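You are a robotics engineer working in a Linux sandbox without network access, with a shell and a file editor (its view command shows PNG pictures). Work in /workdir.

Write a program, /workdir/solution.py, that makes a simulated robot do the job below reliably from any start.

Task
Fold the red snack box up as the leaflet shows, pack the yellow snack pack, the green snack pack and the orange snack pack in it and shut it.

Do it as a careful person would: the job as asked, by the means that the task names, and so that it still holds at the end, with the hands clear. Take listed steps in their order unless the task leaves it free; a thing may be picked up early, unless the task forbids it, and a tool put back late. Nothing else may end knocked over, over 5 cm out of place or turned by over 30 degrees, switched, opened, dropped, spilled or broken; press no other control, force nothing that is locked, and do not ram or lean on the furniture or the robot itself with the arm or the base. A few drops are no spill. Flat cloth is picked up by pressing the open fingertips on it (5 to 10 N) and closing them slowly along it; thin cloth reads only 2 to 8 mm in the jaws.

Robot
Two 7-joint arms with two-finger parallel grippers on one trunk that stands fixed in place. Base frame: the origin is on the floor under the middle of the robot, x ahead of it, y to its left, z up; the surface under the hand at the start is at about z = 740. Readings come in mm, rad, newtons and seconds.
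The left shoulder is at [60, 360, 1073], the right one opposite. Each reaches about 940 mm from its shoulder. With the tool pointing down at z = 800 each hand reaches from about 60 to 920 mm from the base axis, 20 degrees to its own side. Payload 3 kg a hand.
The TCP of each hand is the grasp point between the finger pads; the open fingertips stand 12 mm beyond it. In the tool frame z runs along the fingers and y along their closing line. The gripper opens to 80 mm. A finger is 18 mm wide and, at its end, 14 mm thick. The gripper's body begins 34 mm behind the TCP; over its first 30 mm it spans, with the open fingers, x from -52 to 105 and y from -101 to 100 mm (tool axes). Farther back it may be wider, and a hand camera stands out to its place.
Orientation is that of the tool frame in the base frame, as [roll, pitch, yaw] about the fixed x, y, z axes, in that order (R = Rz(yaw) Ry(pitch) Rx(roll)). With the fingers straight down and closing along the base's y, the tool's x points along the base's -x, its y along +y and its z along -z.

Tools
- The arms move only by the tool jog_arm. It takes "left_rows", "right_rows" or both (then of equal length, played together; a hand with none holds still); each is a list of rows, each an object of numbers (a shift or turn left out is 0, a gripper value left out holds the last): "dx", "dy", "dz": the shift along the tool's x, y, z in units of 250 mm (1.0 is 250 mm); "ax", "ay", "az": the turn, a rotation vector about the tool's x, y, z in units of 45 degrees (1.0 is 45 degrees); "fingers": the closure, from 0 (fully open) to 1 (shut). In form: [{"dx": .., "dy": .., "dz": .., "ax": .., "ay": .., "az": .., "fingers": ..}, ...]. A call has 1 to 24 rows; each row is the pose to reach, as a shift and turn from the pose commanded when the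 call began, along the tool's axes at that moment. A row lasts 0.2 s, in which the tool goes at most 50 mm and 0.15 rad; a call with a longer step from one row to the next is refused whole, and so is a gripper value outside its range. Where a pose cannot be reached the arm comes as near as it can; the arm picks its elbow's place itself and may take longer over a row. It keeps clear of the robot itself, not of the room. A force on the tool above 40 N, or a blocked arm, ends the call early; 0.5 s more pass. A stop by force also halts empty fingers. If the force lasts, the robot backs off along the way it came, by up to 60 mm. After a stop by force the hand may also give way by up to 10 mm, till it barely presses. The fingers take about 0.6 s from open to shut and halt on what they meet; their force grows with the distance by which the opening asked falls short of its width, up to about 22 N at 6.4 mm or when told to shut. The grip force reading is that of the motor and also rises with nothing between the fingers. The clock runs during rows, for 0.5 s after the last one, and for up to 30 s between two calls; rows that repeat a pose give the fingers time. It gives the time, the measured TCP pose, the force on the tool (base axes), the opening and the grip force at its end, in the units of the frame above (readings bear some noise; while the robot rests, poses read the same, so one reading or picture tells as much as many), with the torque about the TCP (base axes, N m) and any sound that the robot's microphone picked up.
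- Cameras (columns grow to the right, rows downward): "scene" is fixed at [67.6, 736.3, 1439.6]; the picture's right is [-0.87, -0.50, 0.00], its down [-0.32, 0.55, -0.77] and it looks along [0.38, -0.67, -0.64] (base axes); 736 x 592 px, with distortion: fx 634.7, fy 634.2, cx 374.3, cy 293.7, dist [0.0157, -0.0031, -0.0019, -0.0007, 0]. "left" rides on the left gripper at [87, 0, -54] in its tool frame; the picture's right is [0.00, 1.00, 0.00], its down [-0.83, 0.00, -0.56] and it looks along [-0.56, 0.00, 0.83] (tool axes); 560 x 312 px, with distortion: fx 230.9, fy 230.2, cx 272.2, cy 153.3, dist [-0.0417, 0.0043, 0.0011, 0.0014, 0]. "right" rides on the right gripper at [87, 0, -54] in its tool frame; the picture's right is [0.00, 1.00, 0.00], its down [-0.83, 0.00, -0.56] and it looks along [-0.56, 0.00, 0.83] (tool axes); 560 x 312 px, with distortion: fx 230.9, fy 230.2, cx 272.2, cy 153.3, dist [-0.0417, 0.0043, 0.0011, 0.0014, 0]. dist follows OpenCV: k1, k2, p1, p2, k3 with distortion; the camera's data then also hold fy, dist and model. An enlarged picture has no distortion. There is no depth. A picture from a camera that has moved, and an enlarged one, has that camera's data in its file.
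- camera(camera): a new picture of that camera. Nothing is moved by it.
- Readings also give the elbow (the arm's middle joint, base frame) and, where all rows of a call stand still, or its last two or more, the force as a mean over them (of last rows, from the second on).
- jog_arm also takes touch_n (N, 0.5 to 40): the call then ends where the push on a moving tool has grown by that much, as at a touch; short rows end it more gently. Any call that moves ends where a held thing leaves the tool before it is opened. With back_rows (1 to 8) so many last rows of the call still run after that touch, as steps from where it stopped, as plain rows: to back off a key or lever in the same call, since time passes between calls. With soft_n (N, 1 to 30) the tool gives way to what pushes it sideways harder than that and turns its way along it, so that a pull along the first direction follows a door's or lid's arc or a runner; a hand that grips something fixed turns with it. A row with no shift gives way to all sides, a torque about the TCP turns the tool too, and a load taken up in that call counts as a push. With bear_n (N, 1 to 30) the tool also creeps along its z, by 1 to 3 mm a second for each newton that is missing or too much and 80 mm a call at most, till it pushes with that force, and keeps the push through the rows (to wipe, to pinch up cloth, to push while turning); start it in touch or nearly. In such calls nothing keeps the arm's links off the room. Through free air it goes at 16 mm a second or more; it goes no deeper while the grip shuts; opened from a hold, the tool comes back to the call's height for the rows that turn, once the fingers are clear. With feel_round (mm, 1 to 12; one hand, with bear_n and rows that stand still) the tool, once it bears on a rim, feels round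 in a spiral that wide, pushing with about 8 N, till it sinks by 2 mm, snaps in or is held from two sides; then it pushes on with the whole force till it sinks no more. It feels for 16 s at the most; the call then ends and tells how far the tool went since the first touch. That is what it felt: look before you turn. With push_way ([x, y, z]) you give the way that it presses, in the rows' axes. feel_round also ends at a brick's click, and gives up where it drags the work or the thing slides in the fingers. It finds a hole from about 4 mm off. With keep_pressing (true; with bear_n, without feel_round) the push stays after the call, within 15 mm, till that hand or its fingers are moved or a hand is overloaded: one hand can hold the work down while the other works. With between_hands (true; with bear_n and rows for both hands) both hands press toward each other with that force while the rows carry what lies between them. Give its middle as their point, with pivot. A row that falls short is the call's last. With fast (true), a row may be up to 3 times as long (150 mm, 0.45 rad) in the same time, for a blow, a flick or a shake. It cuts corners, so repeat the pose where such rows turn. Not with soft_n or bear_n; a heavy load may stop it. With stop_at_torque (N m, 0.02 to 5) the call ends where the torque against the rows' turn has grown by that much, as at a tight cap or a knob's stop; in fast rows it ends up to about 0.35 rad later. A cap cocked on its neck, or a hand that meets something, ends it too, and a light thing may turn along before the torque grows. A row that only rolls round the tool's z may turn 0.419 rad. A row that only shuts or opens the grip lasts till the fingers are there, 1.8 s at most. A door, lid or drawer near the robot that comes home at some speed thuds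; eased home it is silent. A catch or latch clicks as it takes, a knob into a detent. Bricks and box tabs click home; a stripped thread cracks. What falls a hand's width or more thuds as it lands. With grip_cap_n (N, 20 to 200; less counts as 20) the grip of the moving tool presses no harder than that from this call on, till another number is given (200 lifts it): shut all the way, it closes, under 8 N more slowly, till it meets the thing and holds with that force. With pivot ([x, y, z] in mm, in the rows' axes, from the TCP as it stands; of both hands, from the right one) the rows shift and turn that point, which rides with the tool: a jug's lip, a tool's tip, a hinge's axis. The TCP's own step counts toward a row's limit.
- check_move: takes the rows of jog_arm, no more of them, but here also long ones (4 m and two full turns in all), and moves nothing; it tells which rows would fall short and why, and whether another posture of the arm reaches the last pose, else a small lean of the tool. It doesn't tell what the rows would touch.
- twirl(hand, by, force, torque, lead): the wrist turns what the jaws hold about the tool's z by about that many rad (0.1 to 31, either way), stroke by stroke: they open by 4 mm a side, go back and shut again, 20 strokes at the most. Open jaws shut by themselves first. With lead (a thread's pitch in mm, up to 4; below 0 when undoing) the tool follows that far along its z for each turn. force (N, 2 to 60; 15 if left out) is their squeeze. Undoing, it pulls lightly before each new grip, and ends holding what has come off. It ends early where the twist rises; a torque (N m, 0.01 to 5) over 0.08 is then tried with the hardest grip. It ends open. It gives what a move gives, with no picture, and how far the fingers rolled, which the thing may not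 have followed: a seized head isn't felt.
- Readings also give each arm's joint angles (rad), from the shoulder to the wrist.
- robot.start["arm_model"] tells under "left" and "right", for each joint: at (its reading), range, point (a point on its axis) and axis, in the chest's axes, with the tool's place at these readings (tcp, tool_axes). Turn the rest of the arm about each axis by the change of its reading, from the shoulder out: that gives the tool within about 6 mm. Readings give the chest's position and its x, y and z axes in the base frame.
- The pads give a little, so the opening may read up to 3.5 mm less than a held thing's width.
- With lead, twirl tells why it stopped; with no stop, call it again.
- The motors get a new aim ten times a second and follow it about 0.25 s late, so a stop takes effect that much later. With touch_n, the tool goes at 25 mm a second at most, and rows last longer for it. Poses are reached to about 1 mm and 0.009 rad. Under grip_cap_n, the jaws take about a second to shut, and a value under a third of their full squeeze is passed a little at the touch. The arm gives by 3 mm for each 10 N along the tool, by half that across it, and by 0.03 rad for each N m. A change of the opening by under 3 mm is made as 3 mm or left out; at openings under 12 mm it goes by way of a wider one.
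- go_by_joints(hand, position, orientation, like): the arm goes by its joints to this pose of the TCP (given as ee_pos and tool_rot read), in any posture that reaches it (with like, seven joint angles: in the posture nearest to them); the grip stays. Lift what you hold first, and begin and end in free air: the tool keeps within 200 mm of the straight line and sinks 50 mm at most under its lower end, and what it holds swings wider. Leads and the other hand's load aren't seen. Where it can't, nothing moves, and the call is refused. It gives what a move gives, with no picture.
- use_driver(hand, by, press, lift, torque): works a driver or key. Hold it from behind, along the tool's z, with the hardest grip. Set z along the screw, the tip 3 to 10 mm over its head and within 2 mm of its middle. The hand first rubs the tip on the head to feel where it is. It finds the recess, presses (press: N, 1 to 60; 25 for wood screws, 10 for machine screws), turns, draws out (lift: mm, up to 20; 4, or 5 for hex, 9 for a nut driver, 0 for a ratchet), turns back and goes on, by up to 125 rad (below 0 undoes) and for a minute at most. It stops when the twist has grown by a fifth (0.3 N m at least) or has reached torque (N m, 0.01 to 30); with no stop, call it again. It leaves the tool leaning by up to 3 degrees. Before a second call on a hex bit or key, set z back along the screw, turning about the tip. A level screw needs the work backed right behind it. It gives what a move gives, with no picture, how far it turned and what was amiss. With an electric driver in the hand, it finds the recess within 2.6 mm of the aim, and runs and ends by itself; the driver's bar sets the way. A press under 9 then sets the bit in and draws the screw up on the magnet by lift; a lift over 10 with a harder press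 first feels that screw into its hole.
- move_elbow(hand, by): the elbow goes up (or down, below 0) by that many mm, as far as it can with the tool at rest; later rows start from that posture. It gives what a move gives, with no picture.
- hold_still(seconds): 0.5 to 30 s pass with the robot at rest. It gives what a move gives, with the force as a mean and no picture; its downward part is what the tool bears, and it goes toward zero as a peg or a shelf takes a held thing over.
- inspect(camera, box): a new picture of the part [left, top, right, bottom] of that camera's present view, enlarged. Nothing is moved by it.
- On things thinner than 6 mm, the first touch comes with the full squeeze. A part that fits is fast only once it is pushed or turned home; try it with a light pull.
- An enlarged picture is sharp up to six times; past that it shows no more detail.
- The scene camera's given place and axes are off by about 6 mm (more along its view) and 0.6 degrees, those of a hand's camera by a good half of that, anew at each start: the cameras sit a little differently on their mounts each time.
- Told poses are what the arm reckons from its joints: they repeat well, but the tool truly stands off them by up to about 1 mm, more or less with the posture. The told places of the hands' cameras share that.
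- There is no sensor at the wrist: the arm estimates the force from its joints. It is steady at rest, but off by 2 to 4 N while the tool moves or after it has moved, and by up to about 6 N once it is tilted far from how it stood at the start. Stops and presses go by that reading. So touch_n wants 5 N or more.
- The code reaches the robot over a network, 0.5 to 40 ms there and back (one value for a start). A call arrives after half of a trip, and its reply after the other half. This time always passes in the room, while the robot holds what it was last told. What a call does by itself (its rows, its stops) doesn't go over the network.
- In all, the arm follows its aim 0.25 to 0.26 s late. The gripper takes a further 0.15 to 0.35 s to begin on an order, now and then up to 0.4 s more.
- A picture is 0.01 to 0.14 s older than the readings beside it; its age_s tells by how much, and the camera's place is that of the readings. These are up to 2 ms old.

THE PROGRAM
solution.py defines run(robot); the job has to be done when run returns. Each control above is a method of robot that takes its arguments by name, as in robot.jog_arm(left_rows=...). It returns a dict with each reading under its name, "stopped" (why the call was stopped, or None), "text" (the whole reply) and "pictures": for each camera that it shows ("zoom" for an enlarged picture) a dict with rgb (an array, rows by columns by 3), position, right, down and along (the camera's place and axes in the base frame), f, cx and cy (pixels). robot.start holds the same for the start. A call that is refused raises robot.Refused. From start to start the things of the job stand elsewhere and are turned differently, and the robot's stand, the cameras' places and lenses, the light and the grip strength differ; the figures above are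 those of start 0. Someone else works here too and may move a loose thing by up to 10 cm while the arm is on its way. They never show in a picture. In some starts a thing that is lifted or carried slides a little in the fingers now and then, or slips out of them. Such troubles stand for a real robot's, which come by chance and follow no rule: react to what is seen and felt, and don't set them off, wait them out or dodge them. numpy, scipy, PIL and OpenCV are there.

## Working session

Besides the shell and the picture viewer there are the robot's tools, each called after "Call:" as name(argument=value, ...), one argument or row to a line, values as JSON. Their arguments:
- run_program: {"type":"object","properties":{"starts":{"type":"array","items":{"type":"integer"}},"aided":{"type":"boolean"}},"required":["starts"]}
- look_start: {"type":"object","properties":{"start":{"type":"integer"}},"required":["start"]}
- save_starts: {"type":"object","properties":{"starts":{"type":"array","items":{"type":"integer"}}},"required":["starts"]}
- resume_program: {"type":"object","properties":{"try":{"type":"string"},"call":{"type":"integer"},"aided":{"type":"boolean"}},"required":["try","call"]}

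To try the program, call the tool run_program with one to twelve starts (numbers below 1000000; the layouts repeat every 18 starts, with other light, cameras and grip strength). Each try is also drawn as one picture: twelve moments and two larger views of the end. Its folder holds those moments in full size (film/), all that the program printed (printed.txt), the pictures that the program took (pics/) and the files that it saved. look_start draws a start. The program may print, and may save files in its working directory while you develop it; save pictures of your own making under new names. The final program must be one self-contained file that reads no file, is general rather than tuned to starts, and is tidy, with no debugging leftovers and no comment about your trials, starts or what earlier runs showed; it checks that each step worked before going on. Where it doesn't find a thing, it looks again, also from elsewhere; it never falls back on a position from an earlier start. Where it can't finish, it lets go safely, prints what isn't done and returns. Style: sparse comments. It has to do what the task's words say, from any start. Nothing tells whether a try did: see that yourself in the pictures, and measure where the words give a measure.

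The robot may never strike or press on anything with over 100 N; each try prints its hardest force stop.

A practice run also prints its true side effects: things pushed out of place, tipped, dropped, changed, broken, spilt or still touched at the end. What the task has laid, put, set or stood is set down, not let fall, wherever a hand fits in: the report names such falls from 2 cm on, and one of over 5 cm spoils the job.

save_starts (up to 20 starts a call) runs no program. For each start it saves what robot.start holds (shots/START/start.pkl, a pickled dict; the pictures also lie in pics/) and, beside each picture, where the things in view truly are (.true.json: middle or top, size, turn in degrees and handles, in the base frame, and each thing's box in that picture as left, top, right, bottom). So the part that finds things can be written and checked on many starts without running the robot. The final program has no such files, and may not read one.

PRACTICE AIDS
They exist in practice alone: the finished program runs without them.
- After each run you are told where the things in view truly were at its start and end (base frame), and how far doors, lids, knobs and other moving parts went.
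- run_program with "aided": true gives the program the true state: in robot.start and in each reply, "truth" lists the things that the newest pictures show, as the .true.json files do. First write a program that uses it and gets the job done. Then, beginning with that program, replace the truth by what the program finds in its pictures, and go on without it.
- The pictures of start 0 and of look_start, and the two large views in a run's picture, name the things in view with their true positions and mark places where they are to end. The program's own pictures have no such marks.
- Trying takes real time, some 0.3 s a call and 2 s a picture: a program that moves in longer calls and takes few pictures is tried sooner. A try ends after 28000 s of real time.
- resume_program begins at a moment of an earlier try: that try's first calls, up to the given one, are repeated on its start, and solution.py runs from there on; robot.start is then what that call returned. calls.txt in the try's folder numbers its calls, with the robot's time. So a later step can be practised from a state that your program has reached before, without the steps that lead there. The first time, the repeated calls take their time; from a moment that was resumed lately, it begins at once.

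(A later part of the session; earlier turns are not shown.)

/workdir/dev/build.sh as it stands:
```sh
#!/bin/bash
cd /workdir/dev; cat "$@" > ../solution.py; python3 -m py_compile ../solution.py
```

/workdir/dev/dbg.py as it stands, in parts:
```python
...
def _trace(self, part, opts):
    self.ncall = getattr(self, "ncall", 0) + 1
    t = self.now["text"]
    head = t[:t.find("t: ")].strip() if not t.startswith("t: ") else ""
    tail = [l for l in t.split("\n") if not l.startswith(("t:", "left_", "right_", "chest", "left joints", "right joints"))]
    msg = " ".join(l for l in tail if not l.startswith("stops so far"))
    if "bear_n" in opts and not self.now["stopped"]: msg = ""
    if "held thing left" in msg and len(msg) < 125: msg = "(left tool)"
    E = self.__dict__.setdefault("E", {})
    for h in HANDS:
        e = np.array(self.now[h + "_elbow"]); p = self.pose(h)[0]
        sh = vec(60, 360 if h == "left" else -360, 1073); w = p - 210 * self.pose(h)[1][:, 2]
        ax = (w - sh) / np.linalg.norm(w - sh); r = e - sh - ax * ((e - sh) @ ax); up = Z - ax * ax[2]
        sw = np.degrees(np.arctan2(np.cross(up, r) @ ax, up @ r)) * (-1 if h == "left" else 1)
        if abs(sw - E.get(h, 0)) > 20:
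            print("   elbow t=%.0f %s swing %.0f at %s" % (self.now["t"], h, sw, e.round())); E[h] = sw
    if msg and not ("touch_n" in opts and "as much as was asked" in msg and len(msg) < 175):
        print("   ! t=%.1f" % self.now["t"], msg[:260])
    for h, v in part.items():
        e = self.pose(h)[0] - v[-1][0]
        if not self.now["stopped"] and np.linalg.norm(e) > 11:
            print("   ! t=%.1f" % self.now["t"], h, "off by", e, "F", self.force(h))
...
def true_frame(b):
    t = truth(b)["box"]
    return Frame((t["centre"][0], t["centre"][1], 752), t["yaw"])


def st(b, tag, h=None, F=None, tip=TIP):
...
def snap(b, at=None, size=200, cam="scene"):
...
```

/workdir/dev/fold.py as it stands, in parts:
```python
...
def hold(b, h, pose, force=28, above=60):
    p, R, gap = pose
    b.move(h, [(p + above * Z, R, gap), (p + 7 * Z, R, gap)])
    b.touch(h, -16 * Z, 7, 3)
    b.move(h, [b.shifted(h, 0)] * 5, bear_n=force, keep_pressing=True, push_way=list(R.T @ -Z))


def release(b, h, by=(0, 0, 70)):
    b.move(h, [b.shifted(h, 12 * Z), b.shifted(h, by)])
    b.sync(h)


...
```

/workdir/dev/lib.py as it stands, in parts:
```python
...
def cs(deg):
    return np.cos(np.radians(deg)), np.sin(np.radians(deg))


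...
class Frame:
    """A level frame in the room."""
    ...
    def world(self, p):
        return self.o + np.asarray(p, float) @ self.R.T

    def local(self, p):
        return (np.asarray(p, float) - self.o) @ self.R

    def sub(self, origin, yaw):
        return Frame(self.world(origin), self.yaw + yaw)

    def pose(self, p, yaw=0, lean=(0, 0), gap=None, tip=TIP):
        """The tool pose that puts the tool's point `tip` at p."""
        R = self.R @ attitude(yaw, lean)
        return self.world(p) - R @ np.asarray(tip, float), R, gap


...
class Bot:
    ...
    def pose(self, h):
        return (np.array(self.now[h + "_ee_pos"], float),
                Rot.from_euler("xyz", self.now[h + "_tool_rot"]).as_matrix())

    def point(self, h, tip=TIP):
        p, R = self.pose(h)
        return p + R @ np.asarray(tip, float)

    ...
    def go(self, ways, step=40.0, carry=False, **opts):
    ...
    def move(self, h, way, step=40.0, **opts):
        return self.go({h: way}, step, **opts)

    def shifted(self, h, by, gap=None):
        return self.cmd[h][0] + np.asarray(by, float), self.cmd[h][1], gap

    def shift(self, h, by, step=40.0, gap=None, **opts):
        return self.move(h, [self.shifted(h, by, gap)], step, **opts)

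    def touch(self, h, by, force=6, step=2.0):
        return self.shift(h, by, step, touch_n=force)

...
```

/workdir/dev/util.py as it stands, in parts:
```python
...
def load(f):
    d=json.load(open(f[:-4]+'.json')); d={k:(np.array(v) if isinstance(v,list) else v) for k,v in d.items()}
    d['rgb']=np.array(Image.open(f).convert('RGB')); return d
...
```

Call:
resume_program(
  try="031_start4",
  call=115,
  aided=true,
)

```text
start 4: the program ran to its end; ended at 237 s after 12 calls; force stops 0; side effects: none; picture: runs/035_start4/film.png
truly, at the start (base frame, mm): red snack box middle [495.0, 63.0, 753.0], turned 0.0 degrees; yellow snack pack middle [547.0, -252.0, 762.0], turned 86.0 degrees; red snack box inside top [495.0, 65.0, 755.0], turned 0.0 degrees; green snack pack middle [651.0, -264.0, 762.0], turned 78.0 degrees; orange snack pack middle [365.0, -304.0, 762.0], turned 155.0 degrees; red snack box left side middle [384.0, 63.0, 753.0], turned to 0.0 degrees (shut 90.0, open 0.0); order box board middle [495.0, 70.0, 746.0], turned -90.0 degrees; red snack box left back ear middle [384.0, 179.0, 753.0], turned to 0.0 degrees (shut 90.0, open 0.0); red snack box left front ear middle [384.0, -54.0, 753.0], turned to -0.0 degrees (shut 90.0, open 0.0); red snack box inner wall middle [495.0, -108.0, 753.0], turned to 0.0 degrees (shut 90.0, open 0.0); red snack box back wall middle [495.0, 180.0, 753.0], turned to -0.0 degrees (shut 90.0, open 0.0); red snack box front wall middle [495.0, -53.0, 753.0], turned to -0.0 degrees (shut 90.0, open 0.0); red snack box wall top middle [495.0, -81.0, 753.0], turned to -0.0 degrees (shut 90.0, open 0.0); red snack box right side middle [606.0, 64.0, 753.0], turned to 0.0 degrees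 (shut 90.0, open 0.0); red snack box left lid wing middle [394.0, 294.0, 753.0], turned to 0.0 degrees (shut 90.0, open 0.0); red snack box right back ear middle [606.0, 179.0, 753.0], turned to 0.0 degrees (shut 90.0, open 0.0)
truly, at the end (base frame, mm): red snack box middle [465.0, 84.0, 753.0], turned -2.0 degrees; yellow snack pack middle [547.0, -252.0, 762.0], turned 86.0 degrees; red snack box inside top [465.0, 85.0, 755.0], turned -2.0 degrees; green snack pack middle [651.0, -264.0, 762.0], turned 78.0 degrees; orange snack pack middle [365.0, -304.0, 762.0], turned 155.0 degrees; red snack box wall top middle [462.0, -5.0, 803.0], turned to 80.2 degrees (shut 90.0, open 0.0); red snack box front wall middle [462.0, -8.0, 778.0], turned to 89.5 degrees (shut 90.0, open 0.0); red snack box inner wall middle [462.0, -1.0, 780.0], turned to 98.8 degrees (shut 90.0, open 0.0); red snack box lid flap middle [475.0, 417.0, 754.0], turned to 0.0 degrees (shut 90.0, open 0.0); red snack box left lid wing middle [371.0, 317.0, 754.0], turned to 0.1 degrees (shut 90.0, open 0.0); red snack box lid middle [472.0, 311.0, 753.0], turned to -0.0 degrees (shut 90.0, open 0.0); order box board middle [495.0, 70.0, 746.0], turned -90.0 degrees; red snack box left side middle [378.0, 86.0, 778.0], turned to 89.7 degrees (shut 90.0, open 0.0); red snack box right side middle [551.0, 81.0, 778.0], turned to 89.9 degrees (shut 90.0, open 0.0); red snack box right lid wing middle [573.0, 311.0, 754.0], turned to 0.2 degrees (shut 90.0, open 0.0); red snack box left back ear middle [408.0, 174.0, 778.0], turned to 89.1 degrees (shut 90.0, open 0.0)
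truly, parts that move: red snack box left side turns from 90 (shut) to 0 (open) degrees: 0 at the start, 0 to 90.3 on the way, 89.7 at the end; red snack box left back ear turns from 90 (shut) to 0 (open) degrees: 0 at the start, 0 to 89.1 on the way, 89.1 at the end; red snack box left front ear turns from 90 (shut) to 0 (open) degrees: -0 at the start, -0 to 89.9 on the way, 89.6 at the end; red snack box inner wall turns from 90 (shut) to 0 (open) degrees: 0 at the start, 0 to 108.2 on the way, 98.8 at the end; red snack box back wall turns from 90 (shut) to 0 (open) degrees: -0 at the start, -0 to -0 on the way, 0 at the end; red snack box front wall turns from 90 (shut) to 0 (open) degrees: -0 at the start, -0 to 90.4 on the way, 89.5 at the end; red snack box wall top turns from 90 (shut) to 0 (open) degrees: -0 at the start, -0 to 97.9 on the way, 80.2 at the end; red snack box right side turns from 90 (shut) to 0 (open) degrees: 0 at the start, 0 to 90 on the way, 89.9 at the end
low gap 26.6 grip 2 t=219 [-12.4 -80.8   8.3] F[-1.3 -0.3  4.3] box 464,84,753 y-2 t0 nS=90 fS=90 nFE=90 nBE=89 fBE=89 FW=89 WT=97 IW=62
pinch gap 20.0 grip 18 t=221 [-12.4 -83.5   8.3] F[-2.7  1.6  3.3] box 464,84,753 y-2 t0 nS=90 fS=90 nFE=90 nBE=89 fBE=89 FW=90 WT=79 IW=87
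pinch gap 9.2 grip 21 t=223 [-12.3 -89.2   8.4] F[-0.3 -1.9  5.8] box 465,84,753 y-2 t0 nS=90 fS=90 nFE=90 nBE=89 fBE=89 FW=90 WT=72 IW=108
press t: 225.9
left_ee_pos: [484.3, 210.4, 767.1]
left_t gap 9.2 grip 21 t=226 [-12.4 -88.8   7.5] F[-4.9 -7.6 23.1] box 465,84,753 y-2 t0 nS=90 fS=90 nFE=90 nBE=89 fBE=89 FW=90 WT=80 IW=101
open gap 30.3 grip 0 t=228 [-12.6 -89.    7.7] F[-0.5  1.2  0.6] box 465,84,753 y-2 t0 nS=90 fS=90 nFE=90 nBE=89 fBE=89 FW=90 WT=80 IW=99
up gap 30.3 grip 0 t=229 [-13.3 -87.2  89. ] F[-0.6 -1.  -1.4] box 465,84,753 y-2 t0 nS=90 nFE=90 nBE=89 fBE=89 FW=90 WT=80 IW=99
end t=237 box 465,84,753 y-2 t0 nS=90 fS=90 nFE=90 nBE=89 FW=90 WT=80 IW=99
```

```bash
cd /workdir/dev; tail -1 ../runs/035_start4/calls.txt; python3 - <<'E'
s=open('dbg.py').read()
s=s.replace('''if "bear_n" in opts and not self.now["stopped"]: msg = ""''','''if "bear_n" in opts and not self.now["stopped"]: msg = t[t.find("heard"):].split("\\n")[0] if "heard" in t else ""''')
open('dbg.py','w').write(s)
E
cat > e8.py <<'E'

def run(robot):
    b = Bot(robot)
    F = true_frame(b); h = "right"
    for u in (-46, 46):
        P = lambda z: F.pose((u, -78.5, z), 90, (0, 0), 0)
        b.move(h, [P(100), P(58)])
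        b.touch(h, -10 * Z, 7); snap(b, cam="right"); st(b, "touch", h, F)
        b.move(h, [b.shifted(h, 0)] * 8, bear_n=15); st(b, "press", h, F); print(b.now["text"][-300:])
        b.move(h, [b.shifted(h, 0)] * 8, bear_n=25); st(b, "press", h, F)
        b.move(h, [P(100)]); st(b, "up")
    b.go({"right": [F.pose((0, -300, 150), 0)], "left": [F.pose((-100, 400, 250), 0)]})
    snap(b, F.o, 200); st(b, "end")
E
./build.sh lib.py dbg.py fold.py e8.py
```

```text
127 236.7 s inspect
```

Call:
resume_program(
  try="035_start4",
  call=127,
  aided=true,
)

```text
start 4: the program ran to its end; ended at 258 s after 15 calls; force stops 1, the hardest at 65 N; side effects: none; picture: runs/036_start4/film.png
truly, at the start (base frame, mm): red snack box middle [495.0, 63.0, 753.0], turned 0.0 degrees; yellow snack pack middle [547.0, -252.0, 762.0], turned 86.0 degrees; red snack box inside top [495.0, 65.0, 755.0], turned 0.0 degrees; green snack pack middle [651.0, -264.0, 762.0], turned 78.0 degrees; orange snack pack middle [365.0, -304.0, 762.0], turned 155.0 degrees; red snack box left side middle [384.0, 63.0, 753.0], turned to 0.0 degrees (shut 90.0, open 0.0); order box board middle [495.0, 70.0, 746.0], turned -90.0 degrees; red snack box left back ear middle [384.0, 179.0, 753.0], turned to 0.0 degrees (shut 90.0, open 0.0); red snack box left front ear middle [384.0, -54.0, 753.0], turned to -0.0 degrees (shut 90.0, open 0.0); red snack box inner wall middle [495.0, -108.0, 753.0], turned to 0.0 degrees (shut 90.0, open 0.0); red snack box back wall middle [495.0, 180.0, 753.0], turned to -0.0 degrees (shut 90.0, open 0.0); red snack box front wall middle [495.0, -53.0, 753.0], turned to -0.0 degrees (shut 90.0, open 0.0); red snack box wall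 top middle [495.0, -81.0, 753.0], turned to -0.0 degrees (shut 90.0, open 0.0); red snack box right side middle [606.0, 64.0, 753.0], turned to 0.0 degrees (shut 90.0, open 0.0); red snack box left lid wing middle [394.0, 294.0, 753.0], turned to 0.0 degrees (shut 90.0, open 0.0); red snack box right back ear middle [606.0, 179.0, 753.0], turned to 0.0 degrees (shut 90.0, open 0.0)
truly, at the end (base frame, mm): red snack box middle [464.0, 83.0, 754.0], turned -2.0 degrees; yellow snack pack middle [547.0, -252.0, 762.0], turned 86.0 degrees; red snack box inside top [464.0, 85.0, 755.0], turned -2.0 degrees; green snack pack middle [651.0, -264.0, 762.0], turned 78.0 degrees; orange snack pack middle [365.0, -304.0, 762.0], turned 155.0 degrees; red snack box wall top middle [461.0, -5.0, 802.0], turned to 94.3 degrees (shut 90.0, open 0.0); red snack box front wall middle [461.0, -9.0, 778.0], turned to 89.4 degrees (shut 90.0, open 0.0); red snack box inner wall middle [461.0, -2.0, 778.0], turned to 84.9 degrees (shut 90.0, open 0.0); red snack box lid flap middle [474.0, 417.0, 754.0], turned to 0.0 degrees (shut 90.0, open 0.0); red snack box left lid wing middle [369.0, 317.0, 754.0], turned to 0.1 degrees (shut 90.0, open 0.0); red snack box lid middle [470.0, 310.0, 753.0], turned to 0.0 degrees (shut 90.0, open 0.0); order box board middle [495.0, 70.0, 746.0], turned -90.0 degrees; red snack box left side middle [377.0, 86.0, 778.0], turned to 89.9 degrees (shut 90.0, open 0.0); red snack box right side middle [550.0, 81.0, 778.0], turned to 89.9 degrees (shut 90.0, open 0.0); red snack box right lid wing middle [572.0, 311.0, 754.0], turned to 0.2 degrees (shut 90.0, open 0.0); red snack box left back ear middle [407.0, 173.0, 778.0], turned to 89.0 degrees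 (shut 90.0, open 0.0)
truly, parts that move: red snack box left side turns from 90 (shut) to 0 (open) degrees: 0 at the start, 0 to 90.3 on the way, 89.9 at the end; red snack box left back ear turns from 90 (shut) to 0 (open) degrees: 0 at the start, 0 to 89.1 on the way, 89 at the end; red snack box left front ear turns from 90 (shut) to 0 (open) degrees: -0 at the start, -0 to 89.9 on the way, 89.6 at the end; red snack box inner wall turns from 90 (shut) to 0 (open) degrees: 0 at the start, 0 to 108.2 on the way, 84.9 at the end; red snack box back wall turns from 90 (shut) to 0 (open) degrees: -0 at the start, -0 to -0 on the way, -0 at the end; red snack box front wall turns from 90 (shut) to 0 (open) degrees: -0 at the start, -0 to 90.5 on the way, 89.4 at the end; red snack box wall top turns from 90 (shut) to 0 (open) degrees: -0 at the start, -0 to 97.9 on the way, 94.3 at the end; red snack box right side turns from 90 (shut) to 0 (open) degrees: 0 at the start, 0 to 90 on the way, 89.9 at the end
touch t=242 [-45.4 -77.8  53.2] F[-0.4 -0.5  0.2] box 465,83,754 y-2 t0 nS=90 fS=90 nBE=89 fBE=89 FW=90 WT=80 IW=98
press t=244 [-45.  -76.9  50. ] F[-2.2 -1.2 13.6] box 465,83,753 y-2 t0 nS=90 fS=90 nBE=89 fBE=89 FW=90 WT=92 IW=87
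_grasp_force: 14.6
right_joint angles: [0.653, 0.379, 0.134, 2.342, -0.124, 0.426, -0.646]
right_elbow: [206.1, -233.9, 1336.0]
right joints allow a turn about the tool's z of: [3.491, -3.665]
chest position: [-0.3, -0.1, 1073.0]
chest axes: [[1.0, 0.0, 0.0002], [0.0, 1.0, 0.0], [-0.0002, 0.0, 1.0]]
press t=246 [-45.  -76.8  49.7] F[-5.5 -4.1 23.7] box 465,83,753 y-2 t0 nS=90 fS=90 nBE=89 fBE=89 FW=90 WT=94 IW=85
   ! t=246.9 right off by [ -0.3  -0.9 -13.7] F [-0.6 -1.  -0.7]
up t=247 box 464,82,753 y-2 t0 nS=90 fS=90 nBE=89 fBE=89 FW=89 WT=94 IW=85
   ! t=248.6 stopped in row 5 (right hand): the force on the tool passed its limit at 65 N (the readings are from after the stop); the commanded pose is now the measured one
touch t=250 [ 46.  -78.5  52. ] F[0.8 0.  1.2] box 464,83,753 y-2 t0 nS=90 fS=90 nBE=89 fBE=89 FW=90 WT=94 IW=85
press t=252 [ 46.2 -77.8  51.8] F[-4.  -1.8 15.1] box 464,83,754 y-2 t0 nS=90 fS=90 nBE=89 fBE=89 FW=90 WT=94 IW=85
: [0.552, 0.504, 0.127, 2.103, -0.119, 0.545, -0.773]
right_elbow: [246.0, -234.2, 1310.0]
right joints allow a turn about the tool's z of: [3.491, -3.491]
chest position: [-0.5, -0.1, 1073.0]
chest axes: [[1.0, 0.0, 0.0004], [0.0, 1.0, 0.0], [-0.0004, 0.0, 1.0]]
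stops so far: 1, the hardest at 65 N
press t=254 [ 46.3 -77.5  51.6] F[-5.3 -3.7 25.4] box 464,83,754 y-2 t0 nS=90 fS=90 nBE=89 fBE=89 FW=90 WT=94 IW=85
   ! t=254.9 right off by [ -0.7  -0.3 -13.1] F [ 0.3  0.8 -0.2]
up t=255 box 464,83,754 y-2 t0 nS=90 fS=90 nBE=89 fBE=89 FW=89 WT=94 IW=85
   ! t=257.8 right off by [ -0.9  -0.5 -12.9] F [-0.1  0.2 -0.2]
end t=258 box 464,83,754 y-2 t0 nS=90 fS=90 nBE=89 fBE=89 FW=89 WT=94 IW=85
```

```bash
cd /workdir
python3 - <<'E'
import json,glob,numpy as np
for s in range(18):
    T={}
    for f in sorted(glob.glob(f'shots/{s}/pics/*.true.json')):
        for t in json.load(open(f))['things']: T[t['name']]=t
    g=lambda n:(lambda t:'%4d %4d %4d'%(t['centre'][0],t['centre'][1],t['yaw']) if t else '   -    -    -')(T.get(n))
    print('%2d'%s,'box',g('red snack box'),'| brd',g('order box board'),'| lf',g('order box leaflet'),'| Y',g('yellow snack pack'),'| G',g('green snack pack'),'| O',g('orange snack pack'))
import pickle
st=pickle.load(open('shots/4/start.pkl','rb'))
print(st.keys()); print(st['arm_model']['right'])
for s in (0,2,5,9):
    st=pickle.load(open(f'shots/{s}/start.pkl','rb')); print(s,st['chest position'],st['left_ee_pos'],st['right_ee_pos'],st['arm_model']['right']['joints'][0] if 'joints' in st['arm_model']['right'] else '')
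E
```

```text
 0 box  435  100   -5 | brd  445   70  -90 | lf  758   45  -79 | Y  572 -180  -95 | G  419 -254  -88 | O  360 -230  -89
 1 box  436  122    0 | brd  436  128  -90 | lf    -    -    - | Y  596 -211   39 | G  434 -172  -92 | O  322 -156 -100
 2 box  447  275   -5 | brd    -    -    - | lf    -    -    - | Y  596  -65  -53 | G  489  -92  -92 | O  359  -80 -108
 3 box  432  202    0 | brd  432  208  -90 | lf  800  113  -72 | Y  563  -95  -63 | G  431  -92  -92 | O  294  -81 -100
 4 box  495   63    0 | brd  495   70  -90 | lf    -    -    - | Y  547 -252   86 | G  651 -264   78 | O  365 -304  155
 5 box  636  153   -1 | brd  636  160  -91 | lf    -    -    - | Y  758 -195   14 | G  720  -82   11 | O  479 -183  -68
 6 box  538   97    0 | brd  538  104  -90 | lf  839  162  -91 | Y  701 -179  -23 | G  539 -196  -92 | O  438 -204  179
 7 box  445  163    0 | brd  445  170  -90 | lf  789  134  -96 | Y  530 -130  -87 | G  626 -151  -90 | O  452 -127 -100
 8 box  486  159    0 | brd  486  166  -90 | lf    -    -    - | Y  577 -191   99 | G  487 -134  -92 | O  386  -69 -175
 9 box  445  163    0 | brd  445  170  -90 | lf  748  200  -82 | Y  611 -149   39 | G  496 -148   81 | O  318 -174  -69
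10 box  436  162    0 | brd  436  169  -90 | lf  776   84  -94 | Y  573 -101   -5 | G  437 -131  -92 | O  312 -127 -155
11 box  445  163    0 | brd  445  170  -90 | lf    -    -    - | Y  532 -175  108 | G  445 -130  -92 | O  339 -179   33
12 box  445  113    0 | brd  445  120  -90 | lf    -    -    - | Y  591 -181  -33 | G  465 -183  -86 | O  345 -207   96
13 box  494  160    0 | brd  494  167  -90 | lf  772  112  -91 | Y  626 -181   88 | G  449 -105  129 | O  335  -67  -98
14 box  445  163    0 | brd  445  170  -90 | lf    -    -    - | Y  536 -147   79 | G  458 -106  -82 | O  310  -93   71
15 box  445  213    0 | brd  445  220  -90 | lf    -    -    - | Y  603 -126  -65 | G  458  -53    3 | O  361 -113  -90
16 box  445  113    0 | brd    -    -    - | lf  762   83  -87 | Y  574 -183 -148 | G  445 -180  -92 | O  353 -150  -53
17 box  512  243   -2 | brd  539  168  -90 | lf    -    -    - | Y  623 -132  -87 | G  554 -160   80 | O  459  -28 -144
dict_keys(['stopped', 'text', 't', 'left_ee_pos', 'left_tool_rot', 'left_ft_force', 'left_ft_torque', 'left_opening', 'left_grasp_force', 'left_joint angles', 'left_elbow', 'right_ee_pos', 'right_tool_rot', 'right_ft_force', 'right_ft_torque', 'right_opening', 'right_grasp_force', 'right_joint angles', 'right_elbow', 'chest position', 'chest axes', 'pictures', 'arm_model'])
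{'at': [-0.04189, -0.34715, 0.05376, 2.67384, 0.02513, 0.81455, -0.0089], 'range': [[-2.86234, 2.86234], [-1.72788, 1.72788], [-2.86234, 2.86234], [0.10472, 3.03687], [-2.86234, 2.86234], [-0.57596, 3.12414], [-3.64774, 2.07694]], 'point': [[60.0, -360.0, 0.0], [60.0, -360.0, 0.0], [-47.4, -355.5, 297.1], [30.2, -354.3, 325.2], [366.1, -355.1, 121.7], [366.1, -355.1, 121.7], [454.1, -355.9, 14.7]], 'axis': [[0.0, 0.0, 1.0], [0.0419, 0.9991, 0.0], [-0.3399, 0.0143, 0.9403], [-0.0087, 0.9998, -0.0183], [0.7275, -0.0062, -0.6861], [0.0086, 1.0, 0.0], [0.0001, 0.0, -1.0]], 'slides': [False, False, False, False, False, False, False], 'tcp': [454.1, -355.9, -85.3], 'tool_axes': [[-1.0, -0.0004, -0.0001], [-0.0004, 1.0, 0.0], [0.0001, 0.0, -1.0]]}
0 [-0.0, -0.1, 1072.9] [599.4, 176.4, 1075.2] [457.6, -319.2, 1007.4] 
2 [-0.0, 0.1, 1073.0] [526.7, 430.4, 1079.2] [523.2, -119.0, 1003.7] 
5 [-0.0, -0.0, 1073.0] [509.7, 160.5, 1053.4] [494.8, -216.2, 1004.1] 
9 [0.0, 0.2, 1073.0] [626.1, 203.8, 1080.4] [488.6, -184.1, 1073.8] 
```

```bash
cd /workdir/dev
tail -1 ../runs/036_start4/calls.txt
cat > lid.py <<'E'


def crease(b, h, H, width, top, wait, yaw, lean, tip):
    """H: origin on the hinge, x towards the fixed panel."""
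    at = lambda x, z, k=0: H.pose((x, 0, z), yaw, (lean[0] * k, lean[1]), 0, tip)
    b.move(h, [at(-width - 8, 70), at(-width - 8, 6)])
    b.touch(h, -10 * Z)
    z0 = H.local(b.point(h, tip))[2]

    def arc(a):
        c, s = cs(a)
        r = width - np.interp(a, (0, 30, 75), (5, 5.5, 8.5))
        back = np.interp(a, (45, 90), (0, 1.5))
        return at(-r * c - back * s, np.interp(a, (30, 75), (z0, 1.5)) + r * s - back * c, np.interp(a, (15, 50), (0, 1)))
    b.move(h, [at(-width - 6, z0 + 0.3), arc(0.2)], 2.5); st(b, "in z0=%.1f" % z0, h, H, tip)
    b.move(h, [arc(a) for a in (3, 6, 10, 15, 20, 25, 30, 36, 42, 48, 55)]); st(b, "up", h, H, tip)
    b.move(h, [arc(a) for a in np.linspace(62, top, 14)]); st(b, "top", h, H, tip)
    if wait:
        b.now.update(b.robot.hold_still(seconds=wait)); st(b, "held", h, H, tip)
    b.move(h, [arc(a) for a in np.linspace(top, 70, 8)] + [at(-34, 40, 1), at(-34, 80, 1)], 12); st(b, "rest")


def crease_lid(b):
    F = true_frame(b)
    b.go({"left": [F.pose((-135, 300, 120), -90, gap=0)], "right": [F.pose((0, 100, 130), 90, gap=50)]})
    hold(b, "right", F.pose((0, 168, 3), 90, (0, -10), gap=50, tip=(9, 0, 12)), 22, above=90)
    crease(b, "left", F.sub((-82, 275, 0), 0), 39, 168, 4, -90, (0, 10), (9, 14, 12))
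    crease(b, "left", F.sub((82, 275, 0), 180), 39, 168, 4, 90, (0, -10), (9, -14, 12))
    crease(b, "left", F.sub((0, 313.8, 0), -90), 39.2, 110, 0, 90, (-20, 0), (0, -14, 12))
    release(b, "right")
E
cat > e9.py <<'E'

def run(robot):
    b = Bot(robot)
    F = true_frame(b); h = "right"
    G = Frame((495 - 70, -40, 752), 0)
    b.move(h, [F.pose((0, -88, 100), 0, gap=36), F.pose((0, -88, 14), 0, gap=36)])
    b.move(h, [b.shifted(h, 0, 0)] * 3)
    b.move(h, [G.pose((0, -88, 14.5), 0)], 15)
    b.move(h, [b.shifted(h, 0, 36)] * 3)
    b.shift(h, 90 * Z); snap(b); st(b, "dragged")
    crease_lid(b)
    b.go({"right": [G.pose((0, -150, 150), 0)], "left": [G.pose((-100, 450, 250), 0)]})
    snap(b, G.world((0, 150, 0)), 250); st(b, "end")
E
./build.sh lib.py dbg.py fold.py lid.py e9.py
```

```text
142 257.9 s inspect
```

Call:
resume_program(
  try="036_start4",
  call=142,
  aided=true,
)

```text
start 4: the program ran to its end; ended at 320 s after 34 calls; force stops 1, the hardest at 65 N; side effects: none; picture: runs/037_start4/film.png
truly, at the start (base frame, mm): red snack box middle [495.0, 63.0, 753.0], turned 0.0 degrees; yellow snack pack middle [547.0, -252.0, 762.0], turned 86.0 degrees; red snack box inside top [495.0, 65.0, 755.0], turned 0.0 degrees; green snack pack middle [651.0, -264.0, 762.0], turned 78.0 degrees; orange snack pack middle [365.0, -304.0, 762.0], turned 155.0 degrees; red snack box left side middle [384.0, 63.0, 753.0], turned to 0.0 degrees (shut 90.0, open 0.0); order box board middle [495.0, 70.0, 746.0], turned -90.0 degrees; red snack box left back ear middle [384.0, 179.0, 753.0], turned to 0.0 degrees (shut 90.0, open 0.0); red snack box left front ear middle [384.0, -54.0, 753.0], turned to -0.0 degrees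 (shut 90.0, open 0.0); red snack box inner wall middle [495.0, -108.0, 753.0], turned to 0.0 degrees (shut 90.0, open 0.0); red snack box back wall middle [495.0, 180.0, 753.0], turned to -0.0 degrees (shut 90.0, open 0.0); red snack box front wall middle [495.0, -53.0, 753.0], turned to -0.0 degrees (shut 90.0, open 0.0); red snack box wall top middle [495.0, -81.0, 753.0], turned to -0.0 degrees (shut 90.0, open 0.0); red snack box right side middle [606.0, 64.0, 753.0], turned to 0.0 degrees (shut 90.0, open 0.0); red snack box left lid wing middle [394.0, 294.0, 753.0], turned to 0.0 degrees (shut 90.0, open 0.0); red snack box right back ear middle [606.0, 179.0, 753.0], turned to 0.0 degrees (shut 90.0, open 0.0)
truly, at the end (base frame, mm): red snack box middle [426.0, -40.0, 754.0], turned 0.0 degrees; yellow snack pack middle [547.0, -252.0, 762.0], turned 86.0 degrees; red snack box inside top [426.0, -38.0, 755.0], turned 0.0 degrees; green snack pack middle [651.0, -264.0, 762.0], turned 78.0 degrees; orange snack pack middle [365.0, -304.0, 762.0], turned 155.0 degrees; red snack box wall top middle [426.0, -128.0, 802.0], turned to 93.2 degrees (shut 90.0, open 0.0); red snack box front wall middle [426.0, -131.0, 778.0], turned to 89.4 degrees (shut 90.0, open 0.0); red snack box inner wall middle [426.0, -124.0, 778.0], turned to 86.0 degrees (shut 90.0, open 0.0); red snack box left front ear middle [369.0, -128.0, 778.0], turned to 89.6 degrees (shut 90.0, open 0.0); red snack box left side middle [339.0, -40.0, 778.0], turned to 89.9 degrees (shut 90.0, open 0.0); red snack box right side middle [513.0, -39.0, 778.0], turned to 89.9 degrees (shut 90.0, open 0.0); red snack box left back ear middle [367.0, 49.0, 778.0], turned to 89.0 degrees (shut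 90.0, open 0.0); red snack box right back ear middle [485.0, 49.0, 778.0], turned to 88.8 degrees (shut 90.0, open 0.0); red snack box lid flap middle [425.0, 286.0, 770.0], turned to 52.7 degrees (shut 90.0, open 0.0); red snack box back wall middle [426.0, 77.0, 754.0], turned to -0.0 degrees (shut 90.0, open 0.0); order box board middle [495.0, 70.0, 746.0], turned -90.0 degrees
truly, parts that move: red snack box left side turns from 90 (shut) to 0 (open) degrees: 0 at the start, 0 to 89.9 on the way, 89.9 at the end; red snack box left back ear turns from 90 (shut) to 0 (open) degrees: 0 at the start, 0 to 89.1 on the way, 89 at the end; red snack box left front ear turns from 90 (shut) to 0 (open) degrees: -0 at the start, -0 to 89.6 on the way, 89.6 at the end; red snack box inner wall turns from 90 (shut) to 0 (open) degrees: 0 at the start, 0 to 98.8 on the way, 86 at the end; red snack box back wall turns from 90 (shut) to 0 (open) degrees: -0 at the start, -0 to -0 on the way, -0 at the end; red snack box front wall turns from 90 (shut) to 0 (open) degrees: -0 at the start, -0 to 90.5 on the way, 89.4 at the end; red snack box wall top turns from 90 (shut) to 0 (open) degrees: -0 at the start, -0 to 94.5 on the way, 93.2 at the end; red snack box right side turns from 90 (shut) to 0 (open) degrees: 0 at the start, 0 to 89.9 on the way, 89.9 at the end
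 3 (row 3: the arm would meet the other arm; short by 25.0 mm and 0.017 rad) the right forearm leant on something, up to 23 N
   ! t=289.5 left off by [-136.2   12.1   47.5] F [-3.8  0.2  0.5]
   ! t=291.4 left hand out of reach, approached as far as the arm can: row 5 (row 5: the arm would meet the other arm; short by 4.0 mm and 0.0 rad) the right wrist leant on something, up to 12 N
   ! t=292.5 left hand out of reach, approached as far as the arm can: row 3 (row 3: the arm would meet the other arm; short by 4.0 mm and 0.0 rad) the right wrist leant on something, up to 11 N
   ! t=292.5 left off by [-56.4   5.1  -0.5] F [-2.4 -1.7 -0.2]
in z0=48.2 t=292 [ 86.4 -11.1  48. ] F[-2.4 -1.7 -0.2] box 426,-39,753 y0 t0 nS=90 fS=90 nBE=89 fBE=89 IW=86
   ! t=293.3 left hand out of reach, approached as far as the arm can: row 1 (row 1: the arm would meet the other arm; short by 30.0 mm and 0.017 rad) the right wrist leant on something, up to 5 N
   ! t=293.3 left off by [-104.5   11.3   -0.4] F [-2.3 -1.7 -0.5]
up t=293 [ 86.4 -10.9  48. ] F[-2.3 -1.7 -0.5] box 426,-39,753 y0 t0 nS=90 fS=90 nBE=89 fBE=89 IW=86
   ! t=294.0 left hand out of reach, approached as far as the arm can: row 1 (row 1: the arm would meet the other arm; short by 34.0 mm and 0.017 rad) the right wrist leant on something, up to 5 N
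   ! t=294.0 left off by [-56.5  11.3  38.4] F [-2.3 -1.7 -0.4]
top t=294 [ 86.4 -10.9  48. ] F[-2.3 -1.7 -0.4] box 426,-39,753 y0 t0 nS=90 fS=90 nBE=89 fBE=89 IW=86
held t=298 [ 86.3 -10.9  48.1] F[-2.4 -1.6 -0.4] box 426,-39,753 y0 t0 nS=90 fS=90 nBE=89 fBE=89 IW=86
   ! t=299.2 left hand out of reach, approached as far as the arm can: row 1 (row 1: the arm would meet the other arm; short by 12.0 mm and 0.017 rad) the left forearm leant on something, up to 5 N
   ! t=299.2 left off by [-119.9   11.3  -32.2] F [-2.2 -1.7 -0.3]
rest t=299 box 426,-39,753 y0 t0 nS=90 fS=90 nBE=89 fBE=89 IW=86
   ! t=302.8 the left forearm leant on something, up to 5 N
in z0=0.6 t=306 [-40.6   0.6   0.3] F[ 0.6 15.9  3. ] box 426,-39,753 y0 t0 nS=90 fS=90 nBE=89 fBE=89 IW=86
up t=309 [-21.8   0.8  27.7] F[1.1 5.3 1.3] box 426,-40,753 y0 t0 nS=90 fS=90 nBE=89 fBE=89 IW=86 FL=54
top t=312 [ 7.1  1.1 31.2] F[-2.3  5.2  3.5] box 426,-39,753 y0 t0 nS=90 fS=90 nBE=89 fBE=89 IW=86 FL=106
rest t=316 box 427,-39,753 y0 t0 nS=90 fS=90 nBE=89 fBE=89 IW=86 FL=53
   elbow t=320 left swing 35 at [-138.  510. 1285.]
end t=320 box 426,-40,754 y0 t0 nS=90 fS=90 nBE=89 fBE=89 FW=89 WT=93 IW=86 FL=53
```

```bash
cd /workdir; head -22 runs/037_start4/printed.txt | cut -c1-260; ls runs/037_start4/film
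```

```text
dragged t=267 box 425,-40,753 y0 t0 nS=90 fS=90 nBE=89 fBE=89 FW=89 WT=93 IW=86
   elbow t=270 left swing -87 at [-108.   80. 1067.]
   ! t=269.5 left hand out of reach, approached as far as the arm can: row 10 (row 10: the arm would meet the robot's body; short by 13.0 mm and 0.07 rad)
   ! t=269.5 left off by [18.8 49.3 27.2] F [-0.7 -0.8 -1.7]
   ! t=269.5 right off by [  0.4 -31.   -4.3] F [-0.6  0.7 -0.7]
   ! t=275.0 left hand out of reach, approached as far as the arm can: row 1 (row 1: the arm would meet the robot's body; short by 37.0 mm and 0.122 rad)
   ! t=275.0 left off by [ 26.5  79.1 139. ] F [-0.7  1.2 -0.6]
   ! t=275.9 left hand out of reach, approached as far as the arm can: row 2 (row 2: the arm would meet the robot's body; short by 4.0 mm and 0.0 rad)
   ! t=276.9 left hand out of reach, approached as far as the arm can: row 2 (row 2: the arm would meet the robot's body; short by 5.0 mm and 0.017 rad)
   ! t=276.9 left off by [17.4 55.8 -1.2] F [-1.   1.1 -0.6]
in z0=146.4 t=277 [-24.1  85.4 146.4] F[-1.   1.1 -0.6] box 425,-39,753 y0 t0 nS=90 fS=90 nBE=89 fBE=89 IW=86
   ! t=277.6 left hand out of reach, approached as far as the arm can: row 1 (row 1: the arm would meet the robot's body; short by 27.0 mm and 0.122 rad)
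   ! t=277.6 left off by [-1.9 79.1 53.2] F [-0.7  0.9 -0.6]
up t=278 [-24.1  85.4 146.4] F[-0.7  0.9 -0.6] box 425,-39,753 y0 t0 nS=90 fS=90 nBE=89 fBE=89 IW=86
   ! t=278.3 left hand out of reach, approached as far as the arm can: row 1 (row 1: the arm would meet the robot's body; short by 36.0 mm and 0.122 rad)
   ! t=278.3 left off by [-49.9  79.1 135.7] F [-0.8  0.9 -0.7]
top t=278 [-24.1  85.4 146.4] F[-0.8  0.9 -0.7] box 425,-39,753 y0 t0 nS=90 fS=90 nBE=89 fBE=89 IW=86
held t=283 [-24.1  85.4 146.4] F[-0.9  0.8 -0.5] box 425,-39,753 y0 t0 nS=90 fS=90 nBE=89 fBE=89 IW=86
   ! t=285.7 left hand out of reach, approached as far as the arm can: row 11 (row 11: the arm would meet the other arm; short by 6.0 mm and 0.017 rad) the right forearm leant on something, up to 31 N
   ! t=285.7 left off by [51.  21.7  3.9] F [-1.1  0.5 -0.5]
rest t=286 box 426,-39,753 y0 t0 nS=90 fS=90 nBE=89 fBE=89 IW=86
   elbow t=290 left swing -8 at [ 167.  287. 1373.]
00_237s.png
01_250s.png
02_250s.png
03_264s.png
04_267s.png
05_283s.png
06_283s.png
07_299s.png
08_316s.png
09_320s.png
10_320s.png
11_320s.png
```

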